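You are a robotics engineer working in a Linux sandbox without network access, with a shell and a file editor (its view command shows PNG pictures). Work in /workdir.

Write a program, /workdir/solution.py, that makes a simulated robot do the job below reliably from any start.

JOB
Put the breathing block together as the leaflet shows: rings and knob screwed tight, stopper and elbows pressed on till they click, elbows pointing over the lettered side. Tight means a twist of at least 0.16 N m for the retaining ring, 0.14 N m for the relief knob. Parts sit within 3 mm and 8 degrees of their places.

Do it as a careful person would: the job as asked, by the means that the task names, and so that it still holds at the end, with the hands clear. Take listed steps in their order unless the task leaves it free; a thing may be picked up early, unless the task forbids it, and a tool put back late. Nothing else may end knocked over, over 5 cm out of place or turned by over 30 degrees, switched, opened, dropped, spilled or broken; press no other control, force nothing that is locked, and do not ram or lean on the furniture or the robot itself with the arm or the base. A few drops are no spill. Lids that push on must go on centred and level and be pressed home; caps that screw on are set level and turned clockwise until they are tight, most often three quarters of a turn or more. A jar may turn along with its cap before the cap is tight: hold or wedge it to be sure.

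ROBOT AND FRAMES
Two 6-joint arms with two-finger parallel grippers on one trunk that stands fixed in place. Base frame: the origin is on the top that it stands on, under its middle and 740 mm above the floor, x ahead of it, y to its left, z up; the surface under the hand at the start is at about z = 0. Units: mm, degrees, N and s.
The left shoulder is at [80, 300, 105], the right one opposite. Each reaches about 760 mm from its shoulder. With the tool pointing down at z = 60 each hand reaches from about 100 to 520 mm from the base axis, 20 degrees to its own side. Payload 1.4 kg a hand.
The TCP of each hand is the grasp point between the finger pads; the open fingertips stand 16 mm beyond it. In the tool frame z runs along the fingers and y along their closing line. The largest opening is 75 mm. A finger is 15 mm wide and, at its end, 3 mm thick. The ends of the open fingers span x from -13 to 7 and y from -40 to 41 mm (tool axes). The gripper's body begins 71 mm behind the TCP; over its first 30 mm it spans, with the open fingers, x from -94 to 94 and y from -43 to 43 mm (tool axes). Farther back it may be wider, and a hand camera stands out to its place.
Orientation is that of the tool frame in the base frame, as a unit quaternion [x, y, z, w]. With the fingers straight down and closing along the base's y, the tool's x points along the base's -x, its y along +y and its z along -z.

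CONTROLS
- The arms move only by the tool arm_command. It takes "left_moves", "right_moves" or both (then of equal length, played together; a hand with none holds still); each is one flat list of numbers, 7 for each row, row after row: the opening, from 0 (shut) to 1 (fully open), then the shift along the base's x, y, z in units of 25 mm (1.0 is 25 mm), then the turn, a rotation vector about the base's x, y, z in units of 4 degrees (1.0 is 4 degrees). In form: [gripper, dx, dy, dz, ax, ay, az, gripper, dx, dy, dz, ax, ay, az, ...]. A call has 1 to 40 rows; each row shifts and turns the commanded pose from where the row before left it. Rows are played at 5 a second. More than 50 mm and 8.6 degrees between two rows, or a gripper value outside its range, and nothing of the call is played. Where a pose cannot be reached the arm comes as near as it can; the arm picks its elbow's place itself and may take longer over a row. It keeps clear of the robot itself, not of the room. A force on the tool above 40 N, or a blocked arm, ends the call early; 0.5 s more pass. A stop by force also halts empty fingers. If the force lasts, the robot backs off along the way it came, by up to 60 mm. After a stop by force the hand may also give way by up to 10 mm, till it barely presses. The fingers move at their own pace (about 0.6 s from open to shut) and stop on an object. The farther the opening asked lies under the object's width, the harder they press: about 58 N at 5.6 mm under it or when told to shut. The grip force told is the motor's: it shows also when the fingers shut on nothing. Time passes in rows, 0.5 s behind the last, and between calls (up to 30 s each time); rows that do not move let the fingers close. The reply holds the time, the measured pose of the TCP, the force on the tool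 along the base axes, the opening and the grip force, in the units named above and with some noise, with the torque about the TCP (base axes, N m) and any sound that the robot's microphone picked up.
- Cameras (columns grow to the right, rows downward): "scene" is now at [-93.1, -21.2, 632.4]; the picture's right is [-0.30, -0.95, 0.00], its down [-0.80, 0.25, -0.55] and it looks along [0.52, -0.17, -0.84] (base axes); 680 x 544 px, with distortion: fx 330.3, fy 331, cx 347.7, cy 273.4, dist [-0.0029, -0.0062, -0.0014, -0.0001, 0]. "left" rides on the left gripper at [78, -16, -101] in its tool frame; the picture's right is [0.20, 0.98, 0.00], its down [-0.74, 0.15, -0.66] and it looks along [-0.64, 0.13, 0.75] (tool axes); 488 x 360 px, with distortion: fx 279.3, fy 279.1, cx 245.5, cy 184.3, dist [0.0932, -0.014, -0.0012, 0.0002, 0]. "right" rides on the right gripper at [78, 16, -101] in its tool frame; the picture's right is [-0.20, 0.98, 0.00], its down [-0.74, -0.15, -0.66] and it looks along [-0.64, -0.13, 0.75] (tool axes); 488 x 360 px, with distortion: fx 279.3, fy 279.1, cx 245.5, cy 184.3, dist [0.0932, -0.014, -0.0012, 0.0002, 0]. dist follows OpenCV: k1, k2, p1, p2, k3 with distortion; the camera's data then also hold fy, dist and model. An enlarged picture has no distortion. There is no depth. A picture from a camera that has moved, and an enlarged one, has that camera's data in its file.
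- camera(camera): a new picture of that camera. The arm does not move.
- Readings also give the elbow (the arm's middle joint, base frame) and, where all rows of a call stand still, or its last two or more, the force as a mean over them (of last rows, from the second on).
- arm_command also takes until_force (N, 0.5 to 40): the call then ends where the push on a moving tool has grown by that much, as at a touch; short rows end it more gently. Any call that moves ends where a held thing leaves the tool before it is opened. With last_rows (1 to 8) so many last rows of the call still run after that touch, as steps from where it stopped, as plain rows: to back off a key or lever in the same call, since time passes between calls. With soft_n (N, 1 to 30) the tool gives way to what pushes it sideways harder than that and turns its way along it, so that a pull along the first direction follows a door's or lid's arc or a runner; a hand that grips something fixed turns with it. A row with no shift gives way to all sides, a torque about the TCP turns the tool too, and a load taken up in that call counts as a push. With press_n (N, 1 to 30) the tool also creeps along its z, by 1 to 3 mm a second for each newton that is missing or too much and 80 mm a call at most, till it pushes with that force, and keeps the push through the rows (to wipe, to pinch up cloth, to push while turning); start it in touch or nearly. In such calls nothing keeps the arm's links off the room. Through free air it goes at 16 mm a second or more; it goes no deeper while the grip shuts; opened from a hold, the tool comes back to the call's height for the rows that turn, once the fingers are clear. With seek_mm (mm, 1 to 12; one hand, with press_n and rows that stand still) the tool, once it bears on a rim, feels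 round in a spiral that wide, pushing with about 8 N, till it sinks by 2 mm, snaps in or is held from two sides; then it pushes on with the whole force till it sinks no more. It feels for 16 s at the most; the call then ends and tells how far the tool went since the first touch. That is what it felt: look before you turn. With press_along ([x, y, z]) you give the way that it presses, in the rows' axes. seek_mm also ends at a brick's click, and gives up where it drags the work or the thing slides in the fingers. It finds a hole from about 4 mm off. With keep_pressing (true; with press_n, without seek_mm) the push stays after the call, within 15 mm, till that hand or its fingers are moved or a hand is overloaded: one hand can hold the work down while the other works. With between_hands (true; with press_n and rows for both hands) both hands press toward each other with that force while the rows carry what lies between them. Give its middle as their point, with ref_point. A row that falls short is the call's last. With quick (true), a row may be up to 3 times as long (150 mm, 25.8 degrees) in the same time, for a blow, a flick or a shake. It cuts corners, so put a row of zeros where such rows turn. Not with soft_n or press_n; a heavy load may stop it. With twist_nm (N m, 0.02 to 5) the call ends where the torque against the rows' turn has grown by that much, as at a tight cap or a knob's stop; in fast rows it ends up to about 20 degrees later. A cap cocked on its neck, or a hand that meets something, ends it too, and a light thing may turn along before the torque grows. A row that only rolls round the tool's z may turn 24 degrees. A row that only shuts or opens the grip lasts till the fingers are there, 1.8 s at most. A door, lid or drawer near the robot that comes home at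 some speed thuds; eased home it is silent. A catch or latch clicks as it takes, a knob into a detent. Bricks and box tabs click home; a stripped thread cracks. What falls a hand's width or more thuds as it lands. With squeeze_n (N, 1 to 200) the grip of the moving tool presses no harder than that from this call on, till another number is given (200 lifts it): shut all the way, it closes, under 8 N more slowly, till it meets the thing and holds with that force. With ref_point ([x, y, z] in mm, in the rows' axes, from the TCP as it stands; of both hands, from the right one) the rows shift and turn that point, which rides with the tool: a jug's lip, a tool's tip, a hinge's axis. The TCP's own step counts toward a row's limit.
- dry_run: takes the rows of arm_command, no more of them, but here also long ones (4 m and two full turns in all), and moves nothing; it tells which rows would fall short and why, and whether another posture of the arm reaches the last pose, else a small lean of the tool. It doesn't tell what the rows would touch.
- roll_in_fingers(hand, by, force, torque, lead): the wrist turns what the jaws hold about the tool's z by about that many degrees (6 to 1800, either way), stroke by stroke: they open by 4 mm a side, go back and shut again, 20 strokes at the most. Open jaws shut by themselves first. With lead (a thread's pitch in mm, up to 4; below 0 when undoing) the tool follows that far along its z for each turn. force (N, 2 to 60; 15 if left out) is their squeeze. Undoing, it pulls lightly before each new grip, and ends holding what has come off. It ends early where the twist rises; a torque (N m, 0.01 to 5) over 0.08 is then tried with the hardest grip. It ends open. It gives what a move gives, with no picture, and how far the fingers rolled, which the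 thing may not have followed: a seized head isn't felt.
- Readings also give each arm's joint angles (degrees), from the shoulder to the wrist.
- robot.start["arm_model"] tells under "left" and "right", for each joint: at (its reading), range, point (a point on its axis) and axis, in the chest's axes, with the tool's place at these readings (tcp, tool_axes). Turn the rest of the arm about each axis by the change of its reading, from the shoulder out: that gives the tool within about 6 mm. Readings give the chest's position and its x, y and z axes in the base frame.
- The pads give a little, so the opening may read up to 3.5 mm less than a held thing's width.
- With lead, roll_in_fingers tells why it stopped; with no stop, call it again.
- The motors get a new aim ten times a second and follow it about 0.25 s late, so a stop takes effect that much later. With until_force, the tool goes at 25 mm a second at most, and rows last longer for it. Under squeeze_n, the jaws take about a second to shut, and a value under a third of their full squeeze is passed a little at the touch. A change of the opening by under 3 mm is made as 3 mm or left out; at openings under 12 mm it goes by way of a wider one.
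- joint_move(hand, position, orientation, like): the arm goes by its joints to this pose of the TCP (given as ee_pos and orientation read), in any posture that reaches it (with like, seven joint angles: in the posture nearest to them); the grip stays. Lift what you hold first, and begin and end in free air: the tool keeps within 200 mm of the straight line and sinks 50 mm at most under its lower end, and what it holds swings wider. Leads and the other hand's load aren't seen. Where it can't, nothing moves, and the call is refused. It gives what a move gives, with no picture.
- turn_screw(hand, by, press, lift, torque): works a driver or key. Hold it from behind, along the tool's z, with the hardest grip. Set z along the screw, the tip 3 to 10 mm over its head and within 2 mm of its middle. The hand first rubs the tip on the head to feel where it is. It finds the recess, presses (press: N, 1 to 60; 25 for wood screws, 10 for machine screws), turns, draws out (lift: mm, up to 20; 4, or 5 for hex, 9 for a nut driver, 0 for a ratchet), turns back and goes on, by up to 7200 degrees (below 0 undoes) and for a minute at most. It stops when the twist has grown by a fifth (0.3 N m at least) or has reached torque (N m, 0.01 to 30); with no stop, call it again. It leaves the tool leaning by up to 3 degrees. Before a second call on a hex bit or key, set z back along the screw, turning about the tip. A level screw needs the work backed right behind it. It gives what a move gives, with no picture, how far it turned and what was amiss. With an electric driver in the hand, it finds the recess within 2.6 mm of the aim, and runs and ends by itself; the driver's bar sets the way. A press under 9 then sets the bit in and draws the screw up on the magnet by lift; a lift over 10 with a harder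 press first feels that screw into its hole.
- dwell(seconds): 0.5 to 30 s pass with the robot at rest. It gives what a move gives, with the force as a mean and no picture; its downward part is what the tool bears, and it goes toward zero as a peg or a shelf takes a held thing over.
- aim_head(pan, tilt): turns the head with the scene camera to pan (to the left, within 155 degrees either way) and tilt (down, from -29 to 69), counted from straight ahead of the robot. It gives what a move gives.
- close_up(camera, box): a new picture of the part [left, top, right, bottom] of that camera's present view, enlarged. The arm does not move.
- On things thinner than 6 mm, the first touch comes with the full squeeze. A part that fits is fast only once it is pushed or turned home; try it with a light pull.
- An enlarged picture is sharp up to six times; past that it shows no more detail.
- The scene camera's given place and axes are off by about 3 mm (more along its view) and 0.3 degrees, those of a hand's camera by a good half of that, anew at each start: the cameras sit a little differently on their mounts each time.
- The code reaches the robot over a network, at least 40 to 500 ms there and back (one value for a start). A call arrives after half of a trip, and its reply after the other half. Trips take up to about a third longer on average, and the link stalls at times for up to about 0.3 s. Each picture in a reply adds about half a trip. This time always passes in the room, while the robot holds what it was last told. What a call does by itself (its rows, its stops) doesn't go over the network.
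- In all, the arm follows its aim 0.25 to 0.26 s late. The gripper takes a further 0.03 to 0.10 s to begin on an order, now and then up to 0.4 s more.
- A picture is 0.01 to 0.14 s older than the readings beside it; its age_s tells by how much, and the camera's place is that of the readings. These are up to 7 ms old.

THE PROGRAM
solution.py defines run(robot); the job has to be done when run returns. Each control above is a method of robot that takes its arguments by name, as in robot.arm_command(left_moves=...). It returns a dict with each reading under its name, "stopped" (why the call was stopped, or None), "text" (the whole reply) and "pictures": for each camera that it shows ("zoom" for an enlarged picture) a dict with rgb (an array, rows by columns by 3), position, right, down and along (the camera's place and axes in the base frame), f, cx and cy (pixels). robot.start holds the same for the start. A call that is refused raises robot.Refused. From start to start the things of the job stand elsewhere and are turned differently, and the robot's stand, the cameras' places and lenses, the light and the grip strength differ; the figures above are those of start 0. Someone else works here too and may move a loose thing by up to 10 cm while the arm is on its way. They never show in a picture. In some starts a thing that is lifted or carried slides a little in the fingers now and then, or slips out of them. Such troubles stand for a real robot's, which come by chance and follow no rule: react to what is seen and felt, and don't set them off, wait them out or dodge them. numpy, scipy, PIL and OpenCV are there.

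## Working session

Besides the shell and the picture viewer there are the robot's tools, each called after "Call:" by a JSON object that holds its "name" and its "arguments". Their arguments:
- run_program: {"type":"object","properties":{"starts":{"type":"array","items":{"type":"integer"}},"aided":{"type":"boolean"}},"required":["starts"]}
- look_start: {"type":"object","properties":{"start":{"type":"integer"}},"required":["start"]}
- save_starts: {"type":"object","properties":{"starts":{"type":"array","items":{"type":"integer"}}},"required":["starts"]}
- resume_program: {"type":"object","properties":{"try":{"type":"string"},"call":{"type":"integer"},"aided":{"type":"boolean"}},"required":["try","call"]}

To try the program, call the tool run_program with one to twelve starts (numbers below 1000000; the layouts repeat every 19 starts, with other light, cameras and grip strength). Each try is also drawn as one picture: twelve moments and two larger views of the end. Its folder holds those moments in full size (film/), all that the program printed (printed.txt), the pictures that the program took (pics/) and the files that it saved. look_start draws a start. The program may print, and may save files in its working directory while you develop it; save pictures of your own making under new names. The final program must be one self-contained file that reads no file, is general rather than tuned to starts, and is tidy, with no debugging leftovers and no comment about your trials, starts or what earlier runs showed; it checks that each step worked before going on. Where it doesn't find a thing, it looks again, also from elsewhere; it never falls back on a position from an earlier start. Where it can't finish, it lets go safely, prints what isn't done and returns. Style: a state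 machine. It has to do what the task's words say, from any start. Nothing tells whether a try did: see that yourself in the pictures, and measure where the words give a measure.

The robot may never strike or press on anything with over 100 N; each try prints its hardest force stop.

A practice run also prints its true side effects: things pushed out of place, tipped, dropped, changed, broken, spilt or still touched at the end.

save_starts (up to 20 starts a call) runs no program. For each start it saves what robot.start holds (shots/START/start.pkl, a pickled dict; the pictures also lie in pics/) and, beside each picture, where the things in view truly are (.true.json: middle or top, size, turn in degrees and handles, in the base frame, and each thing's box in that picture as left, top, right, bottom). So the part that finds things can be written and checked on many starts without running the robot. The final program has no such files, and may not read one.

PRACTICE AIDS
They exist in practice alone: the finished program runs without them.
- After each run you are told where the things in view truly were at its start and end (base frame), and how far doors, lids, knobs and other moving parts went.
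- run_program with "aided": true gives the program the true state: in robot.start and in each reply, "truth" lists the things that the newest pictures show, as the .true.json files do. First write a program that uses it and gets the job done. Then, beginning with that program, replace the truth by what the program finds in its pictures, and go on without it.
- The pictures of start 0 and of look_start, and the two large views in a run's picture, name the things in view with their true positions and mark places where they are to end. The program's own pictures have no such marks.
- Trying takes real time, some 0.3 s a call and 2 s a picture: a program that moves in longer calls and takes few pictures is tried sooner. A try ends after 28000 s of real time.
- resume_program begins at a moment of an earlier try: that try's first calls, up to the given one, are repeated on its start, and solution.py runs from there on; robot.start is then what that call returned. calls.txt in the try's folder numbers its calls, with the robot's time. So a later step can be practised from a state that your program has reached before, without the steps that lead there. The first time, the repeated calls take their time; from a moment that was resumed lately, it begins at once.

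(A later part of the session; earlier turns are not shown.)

Call:
{"name": "run_program", "arguments": {"starts": [20,24,25,26,27,30,31,33]}}

```text
start 20: the program ran to its end; ended at 1501 s after 763 calls; force stops 0; side effects: none; picture: runs/021_start20/film.png
truly, at the start (base frame, mm): breathing block middle [294.0, -121.0, 31.0], turned 6.0 degrees; valve seat middle [228.0, 61.0, 29.0], turned -74.0 degrees; valve disc middle [287.0, 76.0, 14.0], turned 30.0 degrees; valve dome middle [328.0, 281.0, 27.0], turned 67.0 degrees; flow sensor middle [173.0, 243.0, 22.0], turned -39.0 degrees; valve seat middle [300.0, -343.0, 29.0], turned -90.0 degrees; valve disc middle [323.0, -452.0, 14.0], turned -169.0 degrees; valve dome middle [376.0, -343.0, 27.0], turned -90.0 degrees; flow sensor middle [441.0, -513.0, 22.0], turned 175.0 degrees; relief poppet middle [350.0, 59.0, 24.0], turned -85.0 degrees; relief spring middle [350.0, 101.0, 23.0], turned -75.0 degrees; retaining ring middle [312.0, 149.0, 16.0], turned -156.0 degrees; hose elbow middle [263.0, 226.0, 27.0], turned -70.0 degrees; retaining ring middle [378.0, -428.0, 16.0], turned -90.0 degrees; hose elbow middle [380.0, -505.0, 27.0], turned -90.0 degrees; relief knob middle [454.0, -350.0, 24.0], turned -90.0 degrees
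truly, at the end (base frame, mm): breathing block middle [294.0, -121.0, 31.0], turned 7.0 degrees; valve seat middle [291.0, -92.0, 61.0], turned -77.0 degrees; valve disc middle [290.0, -92.0, 72.0], turned 18.0 degrees; valve dome middle [209.0, -101.0, 69.0], turned -47.0 degrees; valve seat middle [209.0, -101.0, 61.0], turned -34.0 degrees; valve disc middle [209.0, -101.0, 72.0], turned -134.0 degrees; valve dome middle [291.0, -92.0, 69.0], turned -53.0 degrees; retaining ring middle [209.0, -101.0, 55.0], turned -131.0 degrees; hose elbow middle [301.0, -174.0, 59.0], turned 8.0 degrees; retaining ring middle [291.0, -91.0, 55.0], turned 128.0 degrees; hose elbow middle [219.0, -183.0, 59.0], turned 7.0 degrees; relief knob middle [372.0, -82.0, 66.0], turned -35.0 degrees; port stopper middle [381.0, -153.0, 52.0], turned 6.0 degrees

start 24: the program ran to its end; ended at 1876 s after 831 calls; force stops 0; side effects: none; picture: runs/021_start24/film.png
truly, at the start (base frame, mm): breathing block middle [305.0, 20.0, 31.0], turned -179.0 degrees; valve seat middle [354.0, 193.0, 29.0], turned -45.0 degrees; valve disc middle [325.0, 346.0, 14.0], turned -104.0 degrees; valve dome middle [462.0, 198.0, 27.0], turned -124.0 degrees; flow sensor middle [344.0, 467.0, 8.0], turned -11.0 degrees; valve seat middle [253.0, -287.0, 29.0], turned -101.0 degrees; valve disc middle [298.0, -354.0, 14.0], turned 108.0 degrees; valve dome middle [349.0, -214.0, 27.0], turned 178.0 degrees; flow sensor middle [256.0, -243.0, 22.0], turned 10.0 degrees; relief poppet middle [497.0, 374.0, 24.0], turned 7.0 degrees; relief spring middle [487.0, 334.0, 23.0], turned 72.0 degrees; retaining ring middle [387.0, 303.0, 16.0], turned -96.0 degrees;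 hose elbow middle [397.0, 380.0, 27.0], turned -96.0 degrees; retaining ring middle [322.0, -294.0, 16.0], turned -100.0 degrees; hose elbow middle [412.0, -398.0, 27.0], turned 102.0 degrees; relief knob middle [410.0, -232.0, 24.0], turned -100.0 degrees
truly, at the end (base frame, mm): breathing block middle [305.0, 20.0, 31.0], turned -179.0 degrees; valve seat middle [305.0, -10.0, 61.0], turned -72.0 degrees; valve disc middle [387.0, -7.0, 72.0], turned -151.0 degrees; valve dome middle [387.0, -8.0, 69.0], turned -149.0 degrees; valve seat middle [388.0, -8.0, 61.0], turned -110.0 degrees; valve disc middle [305.0, -10.0, 72.0], turned 178.0 degrees; valve dome middle [305.0, -10.0, 69.0], turned -163.0 degrees; flow sensor middle [304.0, 62.0, 54.0], turned 57.0 degrees; retaining ring middle [387.0, -8.0, 55.0], turned -89.0 degrees; hose elbow middle [386.0, 75.0, 59.0], turned -179.0 degrees; retaining ring middle [305.0, -10.0, 55.0], turned 24.0 degrees; hose elbow middle [304.0, 73.0, 59.0], turned -178.0 degrees; relief knob middle [223.0, -12.0, 66.0], turned 142.0 degrees; port stopper middle [222.0, 60.0, 52.0], turned -162.0 degrees

start 25: the program ran to its end; ended at 1297 s after 717 calls; force stops 0; side effects: none; picture: runs/021_start25/film.png
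truly, at the start (base frame, mm): breathing block middle [292.0, -134.0, 31.0], turned 24.0 degrees; valve seat middle [275.0, 109.0, 29.0], turned -108.0 degrees; valve disc middle [298.0, 154.0, 14.0], turned 164.0 degrees; valve dome middle [360.0, 54.0, 27.0], turned -3.0 degrees; flow sensor middle [309.0, 220.0, 22.0], turned -23.0 degrees; valve seat middle [199.0, -329.0, 29.0], turned -108.0 degrees; valve dome middle [305.0, -539.0, 27.0], turned -110.0 degrees; relief poppet middle [433.0, 129.0, 24.0], turned 115.0 degrees; relief spring middle [450.0, 212.0, 23.0], turned 9.0 degrees; retaining ring middle [367.0, 155.0, 16.0], turned 152.0 degrees; hose elbow middle [349.0, 280.0, 27.0], turned 58.0 degrees; retaining ring middle [226.0, -448.0, 16.0], turned -106.0 degrees; hose elbow middle [199.0, -536.0, 27.0], turned -10.0 degrees; relief knob middle [278.0, -367.0, 24.0], turned 143.0 degrees; port stopper middle [379.0, -360.0, 19.0], turned 159.0 degrees; block valve tray middle [372.0, 161.0, 7.0], turned -108.0 degrees
truly, at the end (base frame, mm): breathing block middle [292.0, -133.0, 31.0], turned 24.0 degrees; valve seat middle [205.0, -139.0, 61.0], turned -133.0 degrees; valve disc middle [205.0, -140.0, 72.0], turned 138.0 degrees; valve dome middle [204.0, -139.0, 69.0], turned -10.0 degrees; valve seat middle [279.0, -106.0, 61.0], turned -3.0 degrees; valve disc middle [279.0, -106.0, 72.0], turned -69.0 degrees; valve dome middle [279.0, -106.0, 69.0], turned -16.0 degrees; retaining ring middle [280.0, -106.0, 55.0], turned -134.0 degrees; hose elbow middle [238.0, -215.0, 59.0], turned 24.0 degrees; retaining ring middle [205.0, -139.0, 55.0], turned 117.0 degrees; hose elbow middle [313.0, -182.0, 59.0], turned 23.0 degrees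; relief knob middle [355.0, -73.0, 66.0], turned -139.0 degrees; port stopper middle [384.0, -139.0, 52.0], turned -106.0 degrees

start 26: the program ran to its end; ended at 1436 s after 811 calls; force stops 0; side effects: none; picture: runs/021_start26/film.png
truly, at the start (base frame, mm): breathing block middle [320.0, -245.0, 31.0], turned 173.0 degrees; valve seat middle [256.0, 0.0, 29.0], turned 59.0 degrees; valve disc middle [430.0, 91.0, 14.0], turned -11.0 degrees; valve dome middle [404.0, -68.0, 27.0], turned 161.0 degrees; flow sensor middle [278.0, 134.0, 22.0], turned -98.0 degrees; valve seat middle [254.0, -452.0, 29.0], turned -57.0 degrees; valve disc middle [251.0, -534.0, 14.0], turned 113.0 degrees; valve dome middle [316.0, -483.0, 27.0], turned -176.0 degrees; flow sensor middle [370.0, -576.0, 22.0], turned 127.0 degrees; relief poppet middle [414.0, -8.0, 24.0], turned 173.0 degrees; relief spring middle [353.0, -59.0, 23.0], turned 138.0 degrees; retaining ring middle [344.0, 47.0, 16.0], turned -98.0 degrees; hose elbow middle [356.0, 124.0, 27.0], turned -98.0 degrees; retaining ring middle [308.0, -558.0, 16.0], turned -95.0 degrees; hose elbow middle [322.0, -663.0, 27.0], turned 74.0 degrees; relief knob middle [396.0, -501.0, 24.0], turned -6.0 degrees
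truly, at the end (base frame, mm): breathing block middle [320.0, -245.0, 31.0], turned 172.0 degrees; valve seat middle [397.0, -286.0, 61.0], turned 33.0 degrees; valve disc middle [398.0, -286.0, 72.0], turned -60.0 degrees; valve dome middle [397.0, -285.0, 69.0], turned 142.0 degrees; valve seat middle [316.0, -274.0, 61.0], turned -15.0 degrees; valve disc middle [316.0, -274.0, 72.0], turned 145.0 degrees; valve dome middle [316.0, -274.0, 69.0], turned -123.0 degrees; flow sensor middle [326.0, -203.0, 54.0], turned 176.0 degrees; relief spring middle [236.0, -264.0, 59.0], turned 41.0 degrees; retaining ring middle [398.0, -285.0, 55.0], turned -77.0 degrees; hose elbow middle [408.0, -203.0, 59.0], turned 173.0 degrees; retaining ring middle [316.0, -275.0, 55.0], turned 36.0 degrees; hose elbow middle [327.0, -193.0, 59.0], turned 173.0 degrees; relief knob middle [235.0, -264.0, 66.0], turned 29.0 degrees; port stopper middle [244.0, -192.0, 52.0], turned -100.0 degrees

start 27: the program ran to its end; ended at 1310 s after 727 calls; force stops 0; side effects: none; picture: runs/021_start27/film.png
truly, at the start (base frame, mm): breathing block middle [308.0, -13.0, 31.0], turned -55.0 degrees; valve seat middle [288.0, 234.0, 29.0], turned -94.0 degrees; valve disc middle [294.0, 314.0, 14.0], turned -94.0 degrees; valve dome middle [364.0, 229.0, 27.0], turned -94.0 degrees; flow sensor middle [459.0, 363.0, 22.0], turned 163.0 degrees; valve seat middle [268.0, -224.0, 29.0], turned -92.0 degrees; valve disc middle [261.0, -378.0, 14.0], turned 169.0 degrees; valve dome middle [344.0, -226.0, 27.0], turned -92.0 degrees; flow sensor middle [527.0, -283.0, 14.0], turned 94.0 degrees; relief poppet middle [423.0, 195.0, 24.0], turned 95.0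 degrees; relief spring middle [469.0, 191.0, 23.0], turned 107.0 degrees; retaining ring middle [372.0, 313.0, 16.0], turned -94.0 degrees; hose elbow middle [328.0, 399.0, 27.0], turned 180.0 degrees; retaining ring middle [354.0, -299.0, 16.0], turned -1.0 degrees; hose elbow middle [363.0, -423.0, 27.0], turned -13.0 degrees; relief knob middle [421.0, -237.0, 24.0], turned -92.0 degrees
truly, at the end (base frame, mm): breathing block middle [308.0, -13.0, 31.0], turned -56.0 degrees; valve seat middle [286.0, 71.0, 61.0], turned -129.0 degrees; valve disc middle [286.0, 71.0, 72.0], turned -140.0 degrees; valve dome middle [287.0, 71.0, 68.0], turned -120.0 degrees; valve seat middle [333.0, 4.0, 61.0], turned -57.0 degrees; valve disc middle [333.0, 4.0, 72.0], turned -138.0 degrees; valve dome middle [333.0, 4.0, 69.0], turned -59.0 degrees; flow sensor middle [274.0, -36.0, 54.0], turned 158.0 degrees; retaining ring middle [286.0, 71.0, 55.0], turned -89.0 degrees; hose elbow middle [218.0, 25.0, 59.0], turned -56.0 degrees; retaining ring middle [333.0, 4.0, 55.0], turned 96.0 degrees; hose elbow middle [264.0, -43.0, 59.0], turned -56.0 degrees; relief knob middle [379.0, -64.0, 66.0], turned -67.0 degrees; port stopper middle [320.0, -104.0, 52.0], turned -103.0 degrees

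start 30: the program ran to its end; ended at 1263 s after 689 calls; force stops 0; side effects: none; picture: runs/021_start30/film.png
truly, at the start (base frame, mm): breathing block middle [351.0, -42.0, 31.0], turned -109.0 degrees; valve seat middle [478.0, 203.0, 29.0], turned 81.0 degrees; valve disc middle [337.0, 306.0, 14.0], turned -44.0 degrees; valve dome middle [499.0, 351.0, 27.0], turned 10.0 degrees; flow sensor middle [311.0, 247.0, 22.0], turned 27.0 degrees; valve seat middle [265.0, -261.0, 29.0], turned -98.0 degrees; valve disc middle [260.0, -321.0, 14.0], turned -78.0 degrees; valve dome middle [330.0, -277.0, 27.0], turned 91.0 degrees; relief poppet middle [359.0, 184.0, 24.0], turned 170.0 degrees; relief spring middle [412.0, 217.0, 23.0], turned -142.0 degrees; retaining ring middle [397.0, 285.0, 16.0], turned -100.0 degrees; hose elbow middle [422.0, 376.0, 27.0], turned -33.0 degrees; retaining ring middle [330.0, -356.0, 16.0], turned -98.0 degrees; hose elbow middle [413.0, -437.0, 27.0], turned 174.0 degrees; relief knob middle [416.0, -290.0, 24.0], turned -98.0 degrees; block valve tray middle [394.0, 281.0, 7.0], turned -100.0 degrees
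truly, at the end (base frame, mm): breathing block middle [346.0, -41.0, 31.0], turned -111.0 degrees; valve seat middle [403.0, 25.0, 61.0], turned 60.0 degrees; valve disc middle [403.0, 25.0, 72.0], turned -148.0 degrees; valve dome middle [404.0, 24.0, 69.0], turned -41.0 degrees; valve seat middle [374.0, -51.0, 61.0], turned -60.0 degrees; valve disc middle [374.0, -51.0, 72.0], turned -28.0 degrees; valve dome middle [374.0, -51.0, 69.0], turned 130.0 degrees; flow sensor middle [307.0, -25.0, 54.0], turned 143.0 degrees; retaining ring middle [404.0, 25.0, 55.0], turned -71.0 degrees; hose elbow middle [327.0, 55.0, 59.0], turned -112.0 degrees; retaining ring middle [374.0, -52.0, 55.0], turned 37.0 degrees; hose elbow middle [297.0, -22.0, 59.0], turned -110.0 degrees; relief knob middle [344.0, -128.0, 66.0], turned -40.0 degrees; port stopper middle [277.0, -102.0, 52.0], turned 170.0 degrees

start 31: the program ran to its end; ended at 1471 s after 692 calls; force stops 0; side effects: none; picture: runs/021_start31/film.png
truly, at the start (base frame, mm): breathing block middle [284.0, -42.0, 31.0], turned 131.0 degrees; valve seat middle [306.0, 154.0, 29.0], turned -103.0 degrees; valve disc middle [390.0, 110.0, 14.0], turned -26.0 degrees; valve dome middle [506.0, 296.0, 27.0], turned 123.0 degrees; flow sensor middle [465.0, 205.0, 22.0], turned 63.0 degrees; valve seat middle [329.0, -402.0, 29.0], turned -121.0 degrees; valve disc middle [198.0, -339.0, 14.0], turned -71.0 degrees; valve dome middle [229.0, -267.0, 27.0], turned 180.0 degrees; flow sensor middle [305.0, -227.0, 22.0], turned -9.0 degrees; relief poppet middle [468.0, 87.0, 24.0], turned 16.0 degrees; relief spring middle [508.0, 229.0, 23.0], turned -158.0 degrees; retaining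 ring middle [401.0, 220.0, 16.0], turned -103.0 degrees; hose elbow middle [401.0, 302.0, 27.0], turned -25.0 degrees; retaining ring middle [267.0, -338.0, 16.0], turned -94.0 degrees; relief knob middle [348.0, -267.0, 24.0], turned -94.0 degrees; port stopper middle [344.0, -349.0, 19.0], turned -94.0 degrees
truly, at the end (base frame, mm): breathing block middle [283.0, -42.0, 31.0], turned 132.0 degrees; valve seat middle [261.0, -62.0, 61.0], turned -132.0 degrees; valve disc middle [261.0, -62.0, 72.0], turned 7.0 degrees; valve dome middle [261.0, -62.0, 69.0], turned 69.0 degrees; valve seat middle [315.0, -123.0, 61.0], turned -70.0 degrees; valve disc middle [316.0, -124.0, 72.0], turned 30.0 degrees; valve dome middle [316.0, -124.0, 69.0], turned -118.0 degrees; retaining ring middle [261.0, -62.0, 55.0], turned -56.0 degrees; hose elbow middle [323.0, -7.0, 59.0], turned 132.0 degrees; retaining ring middle [316.0, -123.0, 55.0], turned 57.0 degrees; hose elbow middle [377.0, -68.0, 59.0], turned 132.0 degrees; relief knob middle [206.0, -1.0, 66.0], turned 58.0 degrees; port stopper middle [260.0, 47.0, 52.0], turned -29.0 degrees

start 33: the program ran to its end; ended at 2432 s after 863 calls; force stops 0; side effects: none; picture: runs/021_start33/film.png
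truly, at the start (base frame, mm): breathing block middle [318.0, -202.0, 31.0], turned 130.0 degrees; valve seat middle [238.0, 28.0, 29.0], turned -7.0 degrees; valve disc middle [235.0, 83.0, 14.0], turned -90.0 degrees; valve dome middle [311.0, -21.0, 27.0], turned 149.0 degrees; flow sensor middle [462.0, 154.0, 8.0], turned -90.0 degrees; valve seat middle [239.0, -428.0, 29.0], turned -92.0 degrees; valve disc middle [236.0, -508.0, 14.0], turned -92.0 degrees; valve dome middle [315.0, -431.0, 27.0], turned -92.0 degrees; flow sensor middle [232.0, -606.0, 22.0], turned -97.0 degrees; relief poppet middle [417.0, 1.0, 24.0], turned 11.0 degrees; relief spring middle [381.0, 176.0, 23.0], turned 95.0 degrees; retaining ring middle [313.0, 87.0, 16.0], turned -90.0 degrees; hose elbow middle [248.0, 140.0, 27.0], turned 172.0 degrees; retaining ring middle [318.0, -506.0, 16.0], turned -4.0 degrees; hose elbow middle [288.0, -600.0, 27.0], turned -124.0 degrees; relief knob middle [392.0, -442.0, 24.0], turned -92.0 degrees
truly, at the end (base frame, mm): breathing block middle [318.0, -202.0, 31.0], turned 130.0 degrees; valve seat middle [295.0, -222.0, 61.0], turned -46.0 degrees; valve disc middle [349.0, -283.0, 72.0], turned -167.0 degrees; valve dome middle [295.0, -222.0, 69.0], turned 119.0 degrees; flow sensor middle [404.0, -237.0, 54.0], turned -145.0 degrees; valve seat middle [349.0, -284.0, 61.0], turned -61.0 degrees; valve disc middle [295.0, -223.0, 72.0], turned -11.0 degrees; valve dome middle [349.0, -284.0, 69.0], turned -51.0 degrees; retaining ring middle [295.0, -222.0, 55.0], turned -55.0 degrees; hose elbow middle [244.0, 155.0, 27.0], turned 178.0 degrees; retaining ring middle [349.0, -284.0, 55.0], turned 133.0 degrees; hose elbow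 middle [359.0, -168.0, 59.0], turned 130.0 degrees; relief knob middle [242.0, -159.0, 66.0], turned -28.0 degrees; port stopper middle [419.0, -516.0, 19.0], turned 33.0 degrees
```

```bash
cd /workdir; python3 dev/summ.py 021
```

```text
021_start20 FINISH call 763 t 1500.00 real 2397 cpu 232 mb 307 
   seat>R10.00:1 [held 1.16 #3 d170] [held 1.07 #5 d170] [held 1.05 #6 d170] [held 1.04 #8 d170] seat>R12.50:1 [held 1.12 #14 d168] [held 1.07 #16 d168] [held 1.06 #17 d168] [held 1.04 #19 d168] disc>R12.50:1 [held 0.99 #25 d168] [held 0.97 #27 d168] [held 1.00 #28 d168] [held 1.00 #30 d168] disc>R10.00:1 [held 0.90 #36 d170] [held 0.95 #38 d170] [held 0.99 #39 d170] [held 0.96 #41 d170] dome>R10.00:0 [held 1.35 #47 d170] [held 1.05 #49 d170] [held 1.09 #50 d170] [held 1.10 #52 d170] dome>L15.00:1 [held 0.69 #58 d167] [held 0.84 #60 d167] [held 0.96 #61 d167] [held 0.93 #63 d167] ring>R7.50:3 [held 1.05 #69 d174] [held 1.00 #71 d174] [held 1.01 #72 d174] [held 1.02 #74 d174] (0.83,1087) ring>L12.50:4 [held 0.92 #80 d169] [held 0.88 #82 d169] [held 0.85 #83 d169] [held 0.85 #85 d169] (0.80,1103) popp>R15.00:1 [held 1.17 #91 d165] [held 1.27 #93 d165] [held 1.25 #94 d165] [held 1.29 #96 d165] spri>R17.50:1 [held 1.28 #102 d163] [held 1.23 #104 d163] [held 1.22 #105 d163] [held 1.24 #107 d163] knob>R7.50:3 [held 1.23 #113 d173] [held 1.29 #115 d173] [held 1.30 #116 d173] [held 1.32 #118 d173] (0.59,1166) sens>R12.50:1 [held 1.31 #124 d168] [held 1.06 #126 d168] [held 1.07 #127 d168] [held 1.11 #129 d168] sens>R25.00:3 [held 1.18 #135 d156] [held 1.22 #137 d156] [held 1.20 #138 d156] [held 1.21 #140 d156] elbo>R10.00:1 [held 0.91 #146 d171] [held 0.88 #148 d171] [held 0.89 #149 d171] [held 0.90 #151 d171] elbo>R32.50:7 [held 0.98 #157 d148] [held 0.89 #159 d148] [held 0.87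 #160 d148] [held 0.87 #162 d148] stop~R42.50:35 [held 0.97 #168 d43] [held 0.99 #169 d43] stop~R-42.50:12 <!697 LIFT: stopped in row 5 (right hand): held thing left tool; commanded pose is now measured one> stop~R-40.00:14 [held 1.28 #174 d131] [held 1.12 #175 d131] stop>R7.50:1 [held 1.07 #178 d173] [held 1.13 #180 d173] [held 1.11 #181 d173] [held 1.15 #183 d173] <!763 The breathing block is put together.>
021_start24 FINISH call 831 t 1874.50 real 2863 cpu 387 mb 307 
   seat>L12.50:1 [held 1.03 #3 d168] [held 0.99 #5 d168] [held 0.96 #6 d168] [held 0.87 #8 d168] seat>R15.00:2 [held 0.80 #14 d164] [held 0.74 #16 d165] [held 0.73 #17 d165] [held 0.69 #19 d164] disc>R12.50:1 [held 0.79 #25 d166] [held 0.70 #27 d167] [held 0.74 #28 d167] [held 0.78 #30 d167] disc>L17.50:1 [held 1.05 #36 d162] [held 0.90 #38 d162] [held 0.93 #39 d162] [held 0.86 #41 d162] dome>R15.00:1 [part 0.13 #45 d17] <!163 APPROACH: valve dome is not where it was> dome>R12.50:1 [held 0.80 #48 d168] [held 0.59 #50 d168] [held 0.66 #51 d168] [held 0.68 #53 d168] dome>L17.50:2 [held 1.00 #59 d163] [held 1.00 #61 d163] [held 1.06 #62 d163] [held 1.05 #64 d163] ring>R5.00:4 [held 0.79 #70 d175] [held 0.83 #72 d175] [held 0.85 #73 d175] [held 0.85 #75 d175] (0.87,1107) ring>L20.00:6 [held 0.96 #81 d160] [held 0.99 #83 d160] [held 0.97 #84 d160] [held 0.99 #86 d160] (0.36,1101) popp>L15.00:1 [held 1.22 #92 d165] [held 1.22 #94 d165] [held 1.21 #95 d166] [held 1.20 #97 d166] spri>L15.00:1 [held 1.07 #103 d165] [held 1.02 #105 d165] [held 1.08 #106 d165] [held 1.07 #108 d165] knob>R10.00:4 [held 1.07 #114 d170] THUD <!467 CARRY: stopped in row 15 (right hand): held thing left tool; commanded pose is now measured one> knob~L52.50:36 [held 1.11 #117 d52] [held 1.09 #118 d53] knob~R35.00:17 [held 1.15 #121 d123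] [held 1.30 #122 d124] knob>R7.50:4 [held 1.08 #125 d172] [held 1.14 #127 d175] [held 1.17 #128 d175] [held 1.18 #130 d175] (0.55,1166) sens>R15.00:1 [held 1.00 #136 d165] [held 0.94 #138 d165] [held 0.96 #139 d165] [held 0.94 #141 d165] sens~L45.00:13 [held 1.14 #147 d135] [held 1.29 #148 d135] sens>L12.50:1 [held 1.09 #151 d168] [held 1.12 #153 d168] [held 1.13 #154 d168] [held 1.19 #156 d168] elbo>L15.00:2 [held 0.96 #162 d166] [held 0.92 #164 d166] [held 0.93 #165 d166] [held 0.93 #167 d166] <!726 Lifting to try again: hose elbow stands 15 mm high.> [held 0.90 #169 d166] [held 0.94 #170 d166] [held 0.90 #172 d166] elbo>R17.50:2 [held 1.04 #178 d162] [held 1.22 #180 d162] [held 1.24 #181 d162] [held 1.22 #183 d162] stop>R12.50:1 [held 0.74 #189 d167] [held 0.95 #191 d167] [held 0.95 #192 d167] [held 0.91 #194 d167] <!831 The breathing block is put together.>
021_start25 FINISH call 717 t 1296.40 real 2319 cpu 68 mb 307 
   seat>R15.00:1 [part 0.10 #1 d13] <!43 APPROACH: valve seat is not where it was> seat>R7.50:1 [held 1.05 #4 d173] [held 0.90 #6 d173] [held 0.85 #7 d173] [held 0.84 #9 d173] seat>L17.50:2 [held 1.16 #15 d163] [held 0.95 #17 d163] [held 0.93 #18 d163] [held 0.90 #20 d163] disc>R10.00:1 [held 0.95 #26 d170] [held 0.99 #28 d170] [held 1.01 #29 d170] [held 1.01 #31 d170] disc>R17.50:1 [held 0.89 #37 d163] [held 0.90 #39 d163] [held 0.89 #40 d163] [held 0.91 #42 d163] dome>R10.00:1 [held 1.23 #48 d171] [held 0.93 #50 d171] [held 1.04 #51 d171] [held 1.05 #53 d171] dome>R15.00:1 [held 1.03 #59 d166] [held 0.91 #61 d166] [held 0.99 #62 d166] [held 1.02 #64 d166] ring>R5.00:3 [held 0.95 #70 d176] [held 0.91 #72 d176] [held 0.93 #73 d176] [held 0.94 #75 d176] (0.77,1097) ring>R22.50:5 [held 0.99 #81 d159] [held 1.08 #83 d159] [held 1.09 #84 d159] [held 1.12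 #86 d159] (1.06,1087) popp>L20.00:1 [held 1.29 #92 d160] [held 1.26 #94 d160] [held 1.26 #95 d160] [held 1.28 #97 d160] spri>L20.00:2 [held 1.34 #103 d160] [held 1.32 #105 d160] [held 1.29 #106 d160] [held 1.28 #108 d160] knob>R2.50:3 [held 1.24 #114 d178] [held 1.23 #116 d178] [held 1.23 #117 d178] [held 1.23 #119 d178] (0.64,1176) sens>R7.50:0 [held 1.14 #125 d173] [held 1.16 #127 d173] [held 1.22 #128 d173] [held 1.25 #130 d173] sens>L25.00:3 [held 1.22 #136 d156] [held 1.25 #138 d156] [held 1.24 #139 d156] [held 1.04 #141 d156] <!582 Lifting to try again: flow sensor stands 12 mm high.> [held 1.25 #143 d156] [held 1.26 #144 d156] [held 1.11 #146 d156] elbo>R5.00:2 [held 1.16 #152 d175] [held 1.23 #154 d175] [held 1.18 #155 d175] [held 1.20 #157 d175] elbo>L25.00:3 [held 1.34 #163 d156] [held 1.28 #165 d156] [held 1.23 #166 d156] [held 1.21 #168 d156] stop>R5.00:3 [held 1.02 #174 d175] [held 1.08 #176 d176] [held 1.11 #177 d175] [held 1.10 #179 d175] <!717 The breathing block is put together.>
021_start26 FINISH call 811 t 1435.10 real 2241 cpu 80 mb 307 
   seat>R12.50:1 [held 1.17 #3 d168] [held 0.96 #5 d168] [held 0.92 #6 d168] [held 0.95 #8 d168] seat>R10.00:1 [held 1.20 #14 d171] [held 0.96 #16 d170] [held 0.96 #17 d170] [held 0.95 #19 d170] disc>R10.00:1 [held 1.00 #25 d170] [held 0.96 #27 d170] [held 0.97 #28 d170] [held 0.99 #30 d170] disc>R22.50:2 [held 0.98 #36 d158] [held 1.00 #38 d158] [held 0.95 #39 d158] [held 0.98 #41 d158] dome>R10.00:1 [held 1.34 #47 d171] [held 1.15 #49 d171] [held 1.27 #50 d171] [held 1.30 #52 d171] dome>R12.50:1 [held 1.08 #58 d168] [held 1.05 #60 d169] [held 1.16 #61 d169] [held 1.19 #63 d169] ring>R7.50:3 [held 1.14 #69 d173] [held 1.12 #71 d173] [held 1.12 #72 d173] [held 1.15 #74 d173] (0.97,1087) ring>R12.50:4 [held 1.09 #80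 d168] [held 1.11 #82 d168] [held 1.14 #83 d168] [held 1.13 #85 d168] (0.57,1088) popp>R15.00:1 [held 1.37 #91 d166] [held 1.27 #93 d166] [held 1.25 #94 d166] [held 1.27 #96 d166] spri>R12.50:1 [held 1.27 #102 d168] [held 1.15 #104 d168] [held 1.16 #105 d168] [held 1.20 #107 d168] knob>R7.50:4 [held 1.24 #113 d173] [held 1.36 #115 d173] [held 1.35 #116 d173] [held 1.35 #118 d173] (0.51,1159) sens>R12.50:1 [held 1.20 #124 d168] [held 1.14 #126 d168] [held 1.19 #127 d168] [held 1.19 #129 d168] sens>R17.50:1 [held 1.19 #135 d163] [held 1.07 #137 d163] [held 1.14 #138 d163] [held 1.16 #140 d163] elbo>R15.00:2 [held 1.34 #146 d166] [held 1.44 #148 d166] [held 1.44 #149 d166] [held 1.44 #151 d166] elbo>R22.50:3 [held 0.98 #157 d158] [held 0.90 #159 d158] [held 0.88 #160 d158] [held 0.86 #162 d158] [check 0.96 #165 d3] elbo>R-7.50:10 [held 0.76 #168 d173] [held 0.75 #170 d173] [held 0.81 #171 d173] [held 0.75 #173 d173] stop>R17.50:4 [held 1.15 #179 d163] [held 1.16 #181 d163] [held 1.16 #182 d163] [held 1.13 #184 d163] <!711 Lifting to try again: port stopper stands 7 mm high.> [held 1.14 #186 d163] [held 1.10 #187 d163] [held 1.11 #189 d163] elbo>R12.50:9 [held 0.95 #195 d167] [held 1.06 #197 d167] [held 1.08 #198 d167] [held 1.08 #200 d167] <!755 INSERT: row 1 steps farther than a row can; nothing moved> [held 0.86 #202 d168] elbo>R15.00:4 [held 1.29 #205 d166] [held 1.35 #207 d166] [held 1.34 #208 d166] [held 1.34 #210 d166] <!811 The breathing block is put together.>
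021_start27 FINISH call 727 t 1308.50 real 2168 cpu 70 mb 307 
   seat>L10.00:1 [held 1.00 #3 d170] [held 1.01 #5 d170] [held 1.00 #6 d170] [held 0.95 #8 d170] seat>R12.50:1 [held 1.10 #14 d168] [held 1.06 #16 d168] [held 1.05 #17 d168] [held 1.04 #19 d168] disc>L10.00:0 [held 0.94 #25 d170] [held 0.96 #27 d170] [held 0.94 #28 d170] [held 0.98 #30 d170] disc>R12.50:1 [held 1.09 #36 d168] [held 0.95 #38 d167] [held 0.93 #39 d167] [held 0.94 #41 d167] dome>L10.00:0 [held 0.91 #47 d170] [held 0.87 #49 d170] [held 1.05 #50 d170] [held 1.07 #52 d170] dome>R15.00:1 [held 1.39 #58 d167] [held 1.13 #60 d167] [held 1.21 #61 d167] [held 1.23 #63 d167] ring>L5.00:3 [held 0.99 #69 d175] [held 1.00 #71 d175] [held 1.00 #72 d175] [held 1.00 #74 d175] (0.68,1132) ring>R10.00:4 [held 1.01 #80 d170] [held 1.07 #82 d170] [held 1.08 #83 d170] [held 1.08 #85 d170] (1.40,1093) popp>L17.50:2 [held 1.08 #91 d162] [held 1.11 #93 d162] [held 1.08 #94 d162] [held 1.12 #96 d163] spri>L20.00:2 [held 1.12 #102 d160] [held 1.17 #104 d161] [held 1.15 #105 d160] [held 1.13 #107 d160] <!425 Lifting to try again: relief spring stands 28 mm high.> [held 1.17 #109 d161] [held 1.13 #110 d160] [held 1.10 #112 d161] knob>R10.00:4 [held 1.26 #118 d171] [held 1.35 #120 d171] [held 1.35 #121 d171] [held 1.37 #123 d171] (0.60,1166) sens>L10.00:1 [held 1.08 #129 d170] [held 1.19 #131 d170] [held 1.21 #132 d170] [held 1.26 #134 d170] sens>R15.00:2 [held 1.31 #140 d166] [held 1.17 #142 d166] [held 1.18 #143 d166] [held 1.24 #145 d166] elbo>L5.00:2 [held 1.28 #151 d175] [held 1.28 #153 d175] [held 1.26 #154 d175] [held 1.23 #156 d175] elbo>R10.00:2 [held 1.11 #162 d172] <!638 CARRY: hose elbow can't be mounted in this grip> [held 0.97 #163 d172] elbo>R10.00:1 [held 0.98 #166 d170] [held 0.94 #168 d170] [held 0.90 #169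 d170] [held 0.90 #171 d170] stop>R10.00:1 [held 1.13 #177 d170] [held 1.19 #179 d170] [held 1.19 #180 d170] [held 1.17 #182 d170] <!727 The breathing block is put together.>
021_start30 FINISH call 689 t 1262.50 real 2086 cpu 67 mb 307 
   seat>R12.50:1 [held 0.97 #3 d168] [held 0.89 #5 d168] [held 0.88 #6 d168] [held 0.87 #8 d168] seat>L17.50:2 [held 1.12 #14 d163] [held 1.07 #16 d163] [held 1.05 #17 d163] [held 1.00 #19 d163] disc>R12.50:1 [held 1.02 #25 d168] [held 0.99 #27 d168] [held 0.98 #28 d168] [held 0.97 #30 d167] disc>L15.00:1 [part 0.09 #34] <!133 APPROACH: valve disc is not where it was> disc>L15.00:1 [held 0.97 #37 d166] [held 1.01 #39 d166] [held 1.02 #40 d166] [held 0.97 #42 d166] dome>R12.50:1 [held 1.11 #48 d168] [held 0.80 #50 d168] [held 0.95 #51 d168] [held 0.97 #53 d168] dome>L17.50:1 [held 1.26 #59 d164] [held 1.12 #61 d164] [held 1.19 #62 d164] [held 1.27 #64 d164] ring>R5.00:4 [held 0.95 #70 d175] [held 0.92 #72 d176] [held 0.92 #73 d175] [held 0.95 #75 d176] (1.23,1085) ring>L17.50:6 [held 1.04 #81 d163] [held 1.10 #83 d163] [held 1.10 #84 d163] [held 1.11 #86 d163] (0.76,1086) popp>L25.00:3 [held 1.26 #92 d155] [held 1.21 #94 d156] [held 1.22 #95 d155] [held 1.22 #97 d156] [block 0.39 #99 d8] spri>L25.00:2 [held 1.27 #103 d155] [held 1.15 #105 d155] [held 1.18 #106 d155] [held 1.14 #108 d155] knob>R7.50:3 [held 1.23 #114 d173] [held 1.24 #116 d173] [held 1.29 #117 d173] [held 1.28 #119 d173] (0.53,1166) <!511 TEXT right hand out of reach, approached as far as arm can: row 1 (row 1: arm can't take that pose from this posture; s> sens>L10.00:1 [held 1.18 #125 d170] [held 1.16 #127 d170] [held 1.20 #128 d170] [held 1.26 #130 d170] sens>R10.00:1 [held 1.09 #136 d170] [held 1.18 #138 d170] [held 1.18 #139 d170] [held 1.21 #141 d170] elbo>L12.50:1 [held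 1.08 #147 d169] [held 0.92 #149 d169] [held 0.93 #150 d169] [held 0.93 #152 d169] elbo>R12.50:2 [held 0.99 #158 d168] [held 0.84 #160 d168] [held 0.81 #161 d168] [held 0.81 #163 d168] stop>R7.50:1 [held 1.11 #169 d173] [held 1.12 #171 d173] [held 1.10 #172 d173] [held 1.07 #174 d173] <!689 The breathing block is put together.>
021_start31 FINISH call 692 t 1468.30 real 2294 cpu 66 mb 307 
   seat>R10.00:1 [held 1.04 #3 d170] [held 0.81 #5 d170] [held 0.79 #6 d170] [held 0.71 #8 d170] seat>L12.50:1 [held 1.20 #14 d168] [held 1.09 #16 d168] [held 1.07 #17 d168] [held 1.02 #19 d168] disc>R10.00:1 [held 0.71 #25 d170] [held 0.68 #27 d170] [held 0.71 #28 d170] [held 0.74 #30 d170] disc>L15.00:2 [held 1.03 #36 d164] [held 1.09 #38 d164] [held 1.11 #39 d164] [held 1.06 #41 d164] dome>R12.50:1 [held 0.92 #47 d168] [held 0.69 #49 d168] [held 0.81 #50 d168] [held 0.84 #52 d168] dome>L17.50:1 [part 0.57 #57] [held 1.38 #58 d163] [held 1.24 #60 d163] [held 1.27 #61 d163] [held 1.33 #63 d163] ring>R5.00:3 [held 0.92 #69 d175] [held 0.86 #71 d175] [held 0.86 #72 d175] [held 0.88 #74 d175] (0.93,1086) ring>L12.50:5 [held 1.09 #80 d167] [held 1.04 #82 d167] [held 1.04 #83 d167] [held 1.03 #85 d167] (0.68,1091) popp>L15.00:1 [held 1.20 #91 d165] [held 1.34 #93 d165] [held 1.33 #94 d165] [held 1.34 #96 d165] spri>L15.00:1 [held 1.14 #102 d166] [held 1.34 #104 d166] [held 1.32 #105 d166] [held 1.34 #107 d166] knob>R7.50:3 [held 1.12 #113 d172] [held 1.16 #115 d172] [held 1.21 #116 d172] [held 1.22 #118 d172] (1.06,1113) sens>L15.00:1 [held 1.28 #124 d165] [held 1.34 #126 d165] [held 1.36 #127 d165] [held 1.33 #129 d165] sens>R12.50:1 [held 0.96 #135 d168] [held 1.00 #137 d168] [held 1.02 #138 d167] [held 1.03 #140 d167] elbo>R12.50:3 [held 1.13 #146 d168] [held 1.09 #148 d168] [held 1.05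 #149 d168] [held 1.04 #151 d168] elbo>L15.00:4 [held 1.09 #157 d166] [held 1.00 #159 d166] [held 0.99 #160 d166] [held 0.99 #162 d166] stop>R12.50:1 [held 0.83 #168 d167] [held 0.91 #170 d168] [held 0.92 #171 d168] [held 0.87 #173 d168] <!692 The breathing block is put together.>
021_start33 FINISH call 863 t 2404.80 real 3340 cpu 603 mb 506 
   seat>R10.00:1 [held 1.12 #3 d170] [held 0.89 #5 d170] [held 0.91 #6 d170] [held 0.84 #8 d170] seat>R10.00:1 [held 1.08 #14 d170] [held 0.91 #16 d170] [held 0.92 #17 d170] [held 0.86 #19 d170] disc>R7.50:0 [held 0.84 #25 d173] [held 0.84 #27 d173] [held 0.87 #28 d173] [held 0.90 #30 d172] disc>R12.50:1 [held 0.86 #36 d168] [held 0.91 #38 d168] [held 0.83 #39 d168] [held 0.89 #41 d168] dome>R10.00:0 [held 0.97 #47 d171] [held 0.90 #49 d171] [held 0.95 #50 d171] [held 0.99 #52 d171] dome>R10.00:1 [held 0.85 #58 d170] [held 0.82 #60 d170] [held 0.89 #61 d170] [held 0.90 #63 d170] ring>R7.50:3 [held 1.04 #69 d173] [held 0.96 #71 d173] [held 0.97 #72 d173] [held 0.97 #74 d173] (0.79,1097) ring>R12.50:4 [held 0.97 #80 d167] [held 0.99 #82 d167] [held 0.98 #83 d167] [held 1.00 #85 d167] (0.67,1093) popp>R15.00:1 [held 1.21 #91 d164] [held 1.19 #93 d164] [held 1.18 #94 d164] [held 1.18 #96 d164] spri>L20.00:2 [held 1.17 #102 d160] [held 1.18 #104 d160] [held 1.13 #105 d160] [held 1.10 #107 d160] knob>R7.50:3 [held 1.20 #113 d172] [held 1.28 #115 d172] [held 1.30 #116 d172] [held 1.34 #118 d172] (0.74,1176) sens>R10.00:2 [held 1.05 #124 d170] [held 1.09 #126 d170] [held 1.15 #127 d170] [held 1.10 #129 d170] <!533 Lifting to try again: flow sensor is 6 mm off its port.> [held 1.09 #131 d170] [held 1.09 #132 d170] [held 1.13 #134 d170] sens~L45.00:14 [held 1.10 #140 d135] [held 1.23 #141 d135] sens>R10.00:1 [held 1.14 #144 d170] [held 1.05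 #146 d170] [held 1.09 #147 d170] [held 1.13 #149 d170] elbo>R15.00:1 <!617 GRASP: fingers met something beside hose elbow> elbo~R12.50:8 [held 0.88 #157 d167] [held 0.89 #158 d167] elbo>R2.50:3 [held 1.20 #161 d176] [held 1.20 #163 d176] [held 1.21 #164 d176] [held 1.24 #166 d176] <!687 Lifting to try again: hose elbow is 6 mm off its port.> [held 1.17 #168 d176] [held 1.14 #169 d176] [held 1.19 #171 d176] elbo~R10.00:32 [part 0.06 #175 d11] <!720 APPROACH: hose elbow is not where it was> elbo>L-50.00:inf elbo~R20.00:51 [part 0.19 #176 d18] ! elbo>L-50.00:inf elbo>L-50.00:inf elbo>L-50.00:inf <!786 CHOOSE: no hand can get at hose elbow> elbo~L-25.00:36 [part 0.03 #177 d16] <!803 APPROACH: hose elbow is not where it was> <!852 CHOOSE: no hose elbow is to be seen> ! <!863 Not done: hose elbow on INSP port.> !
```

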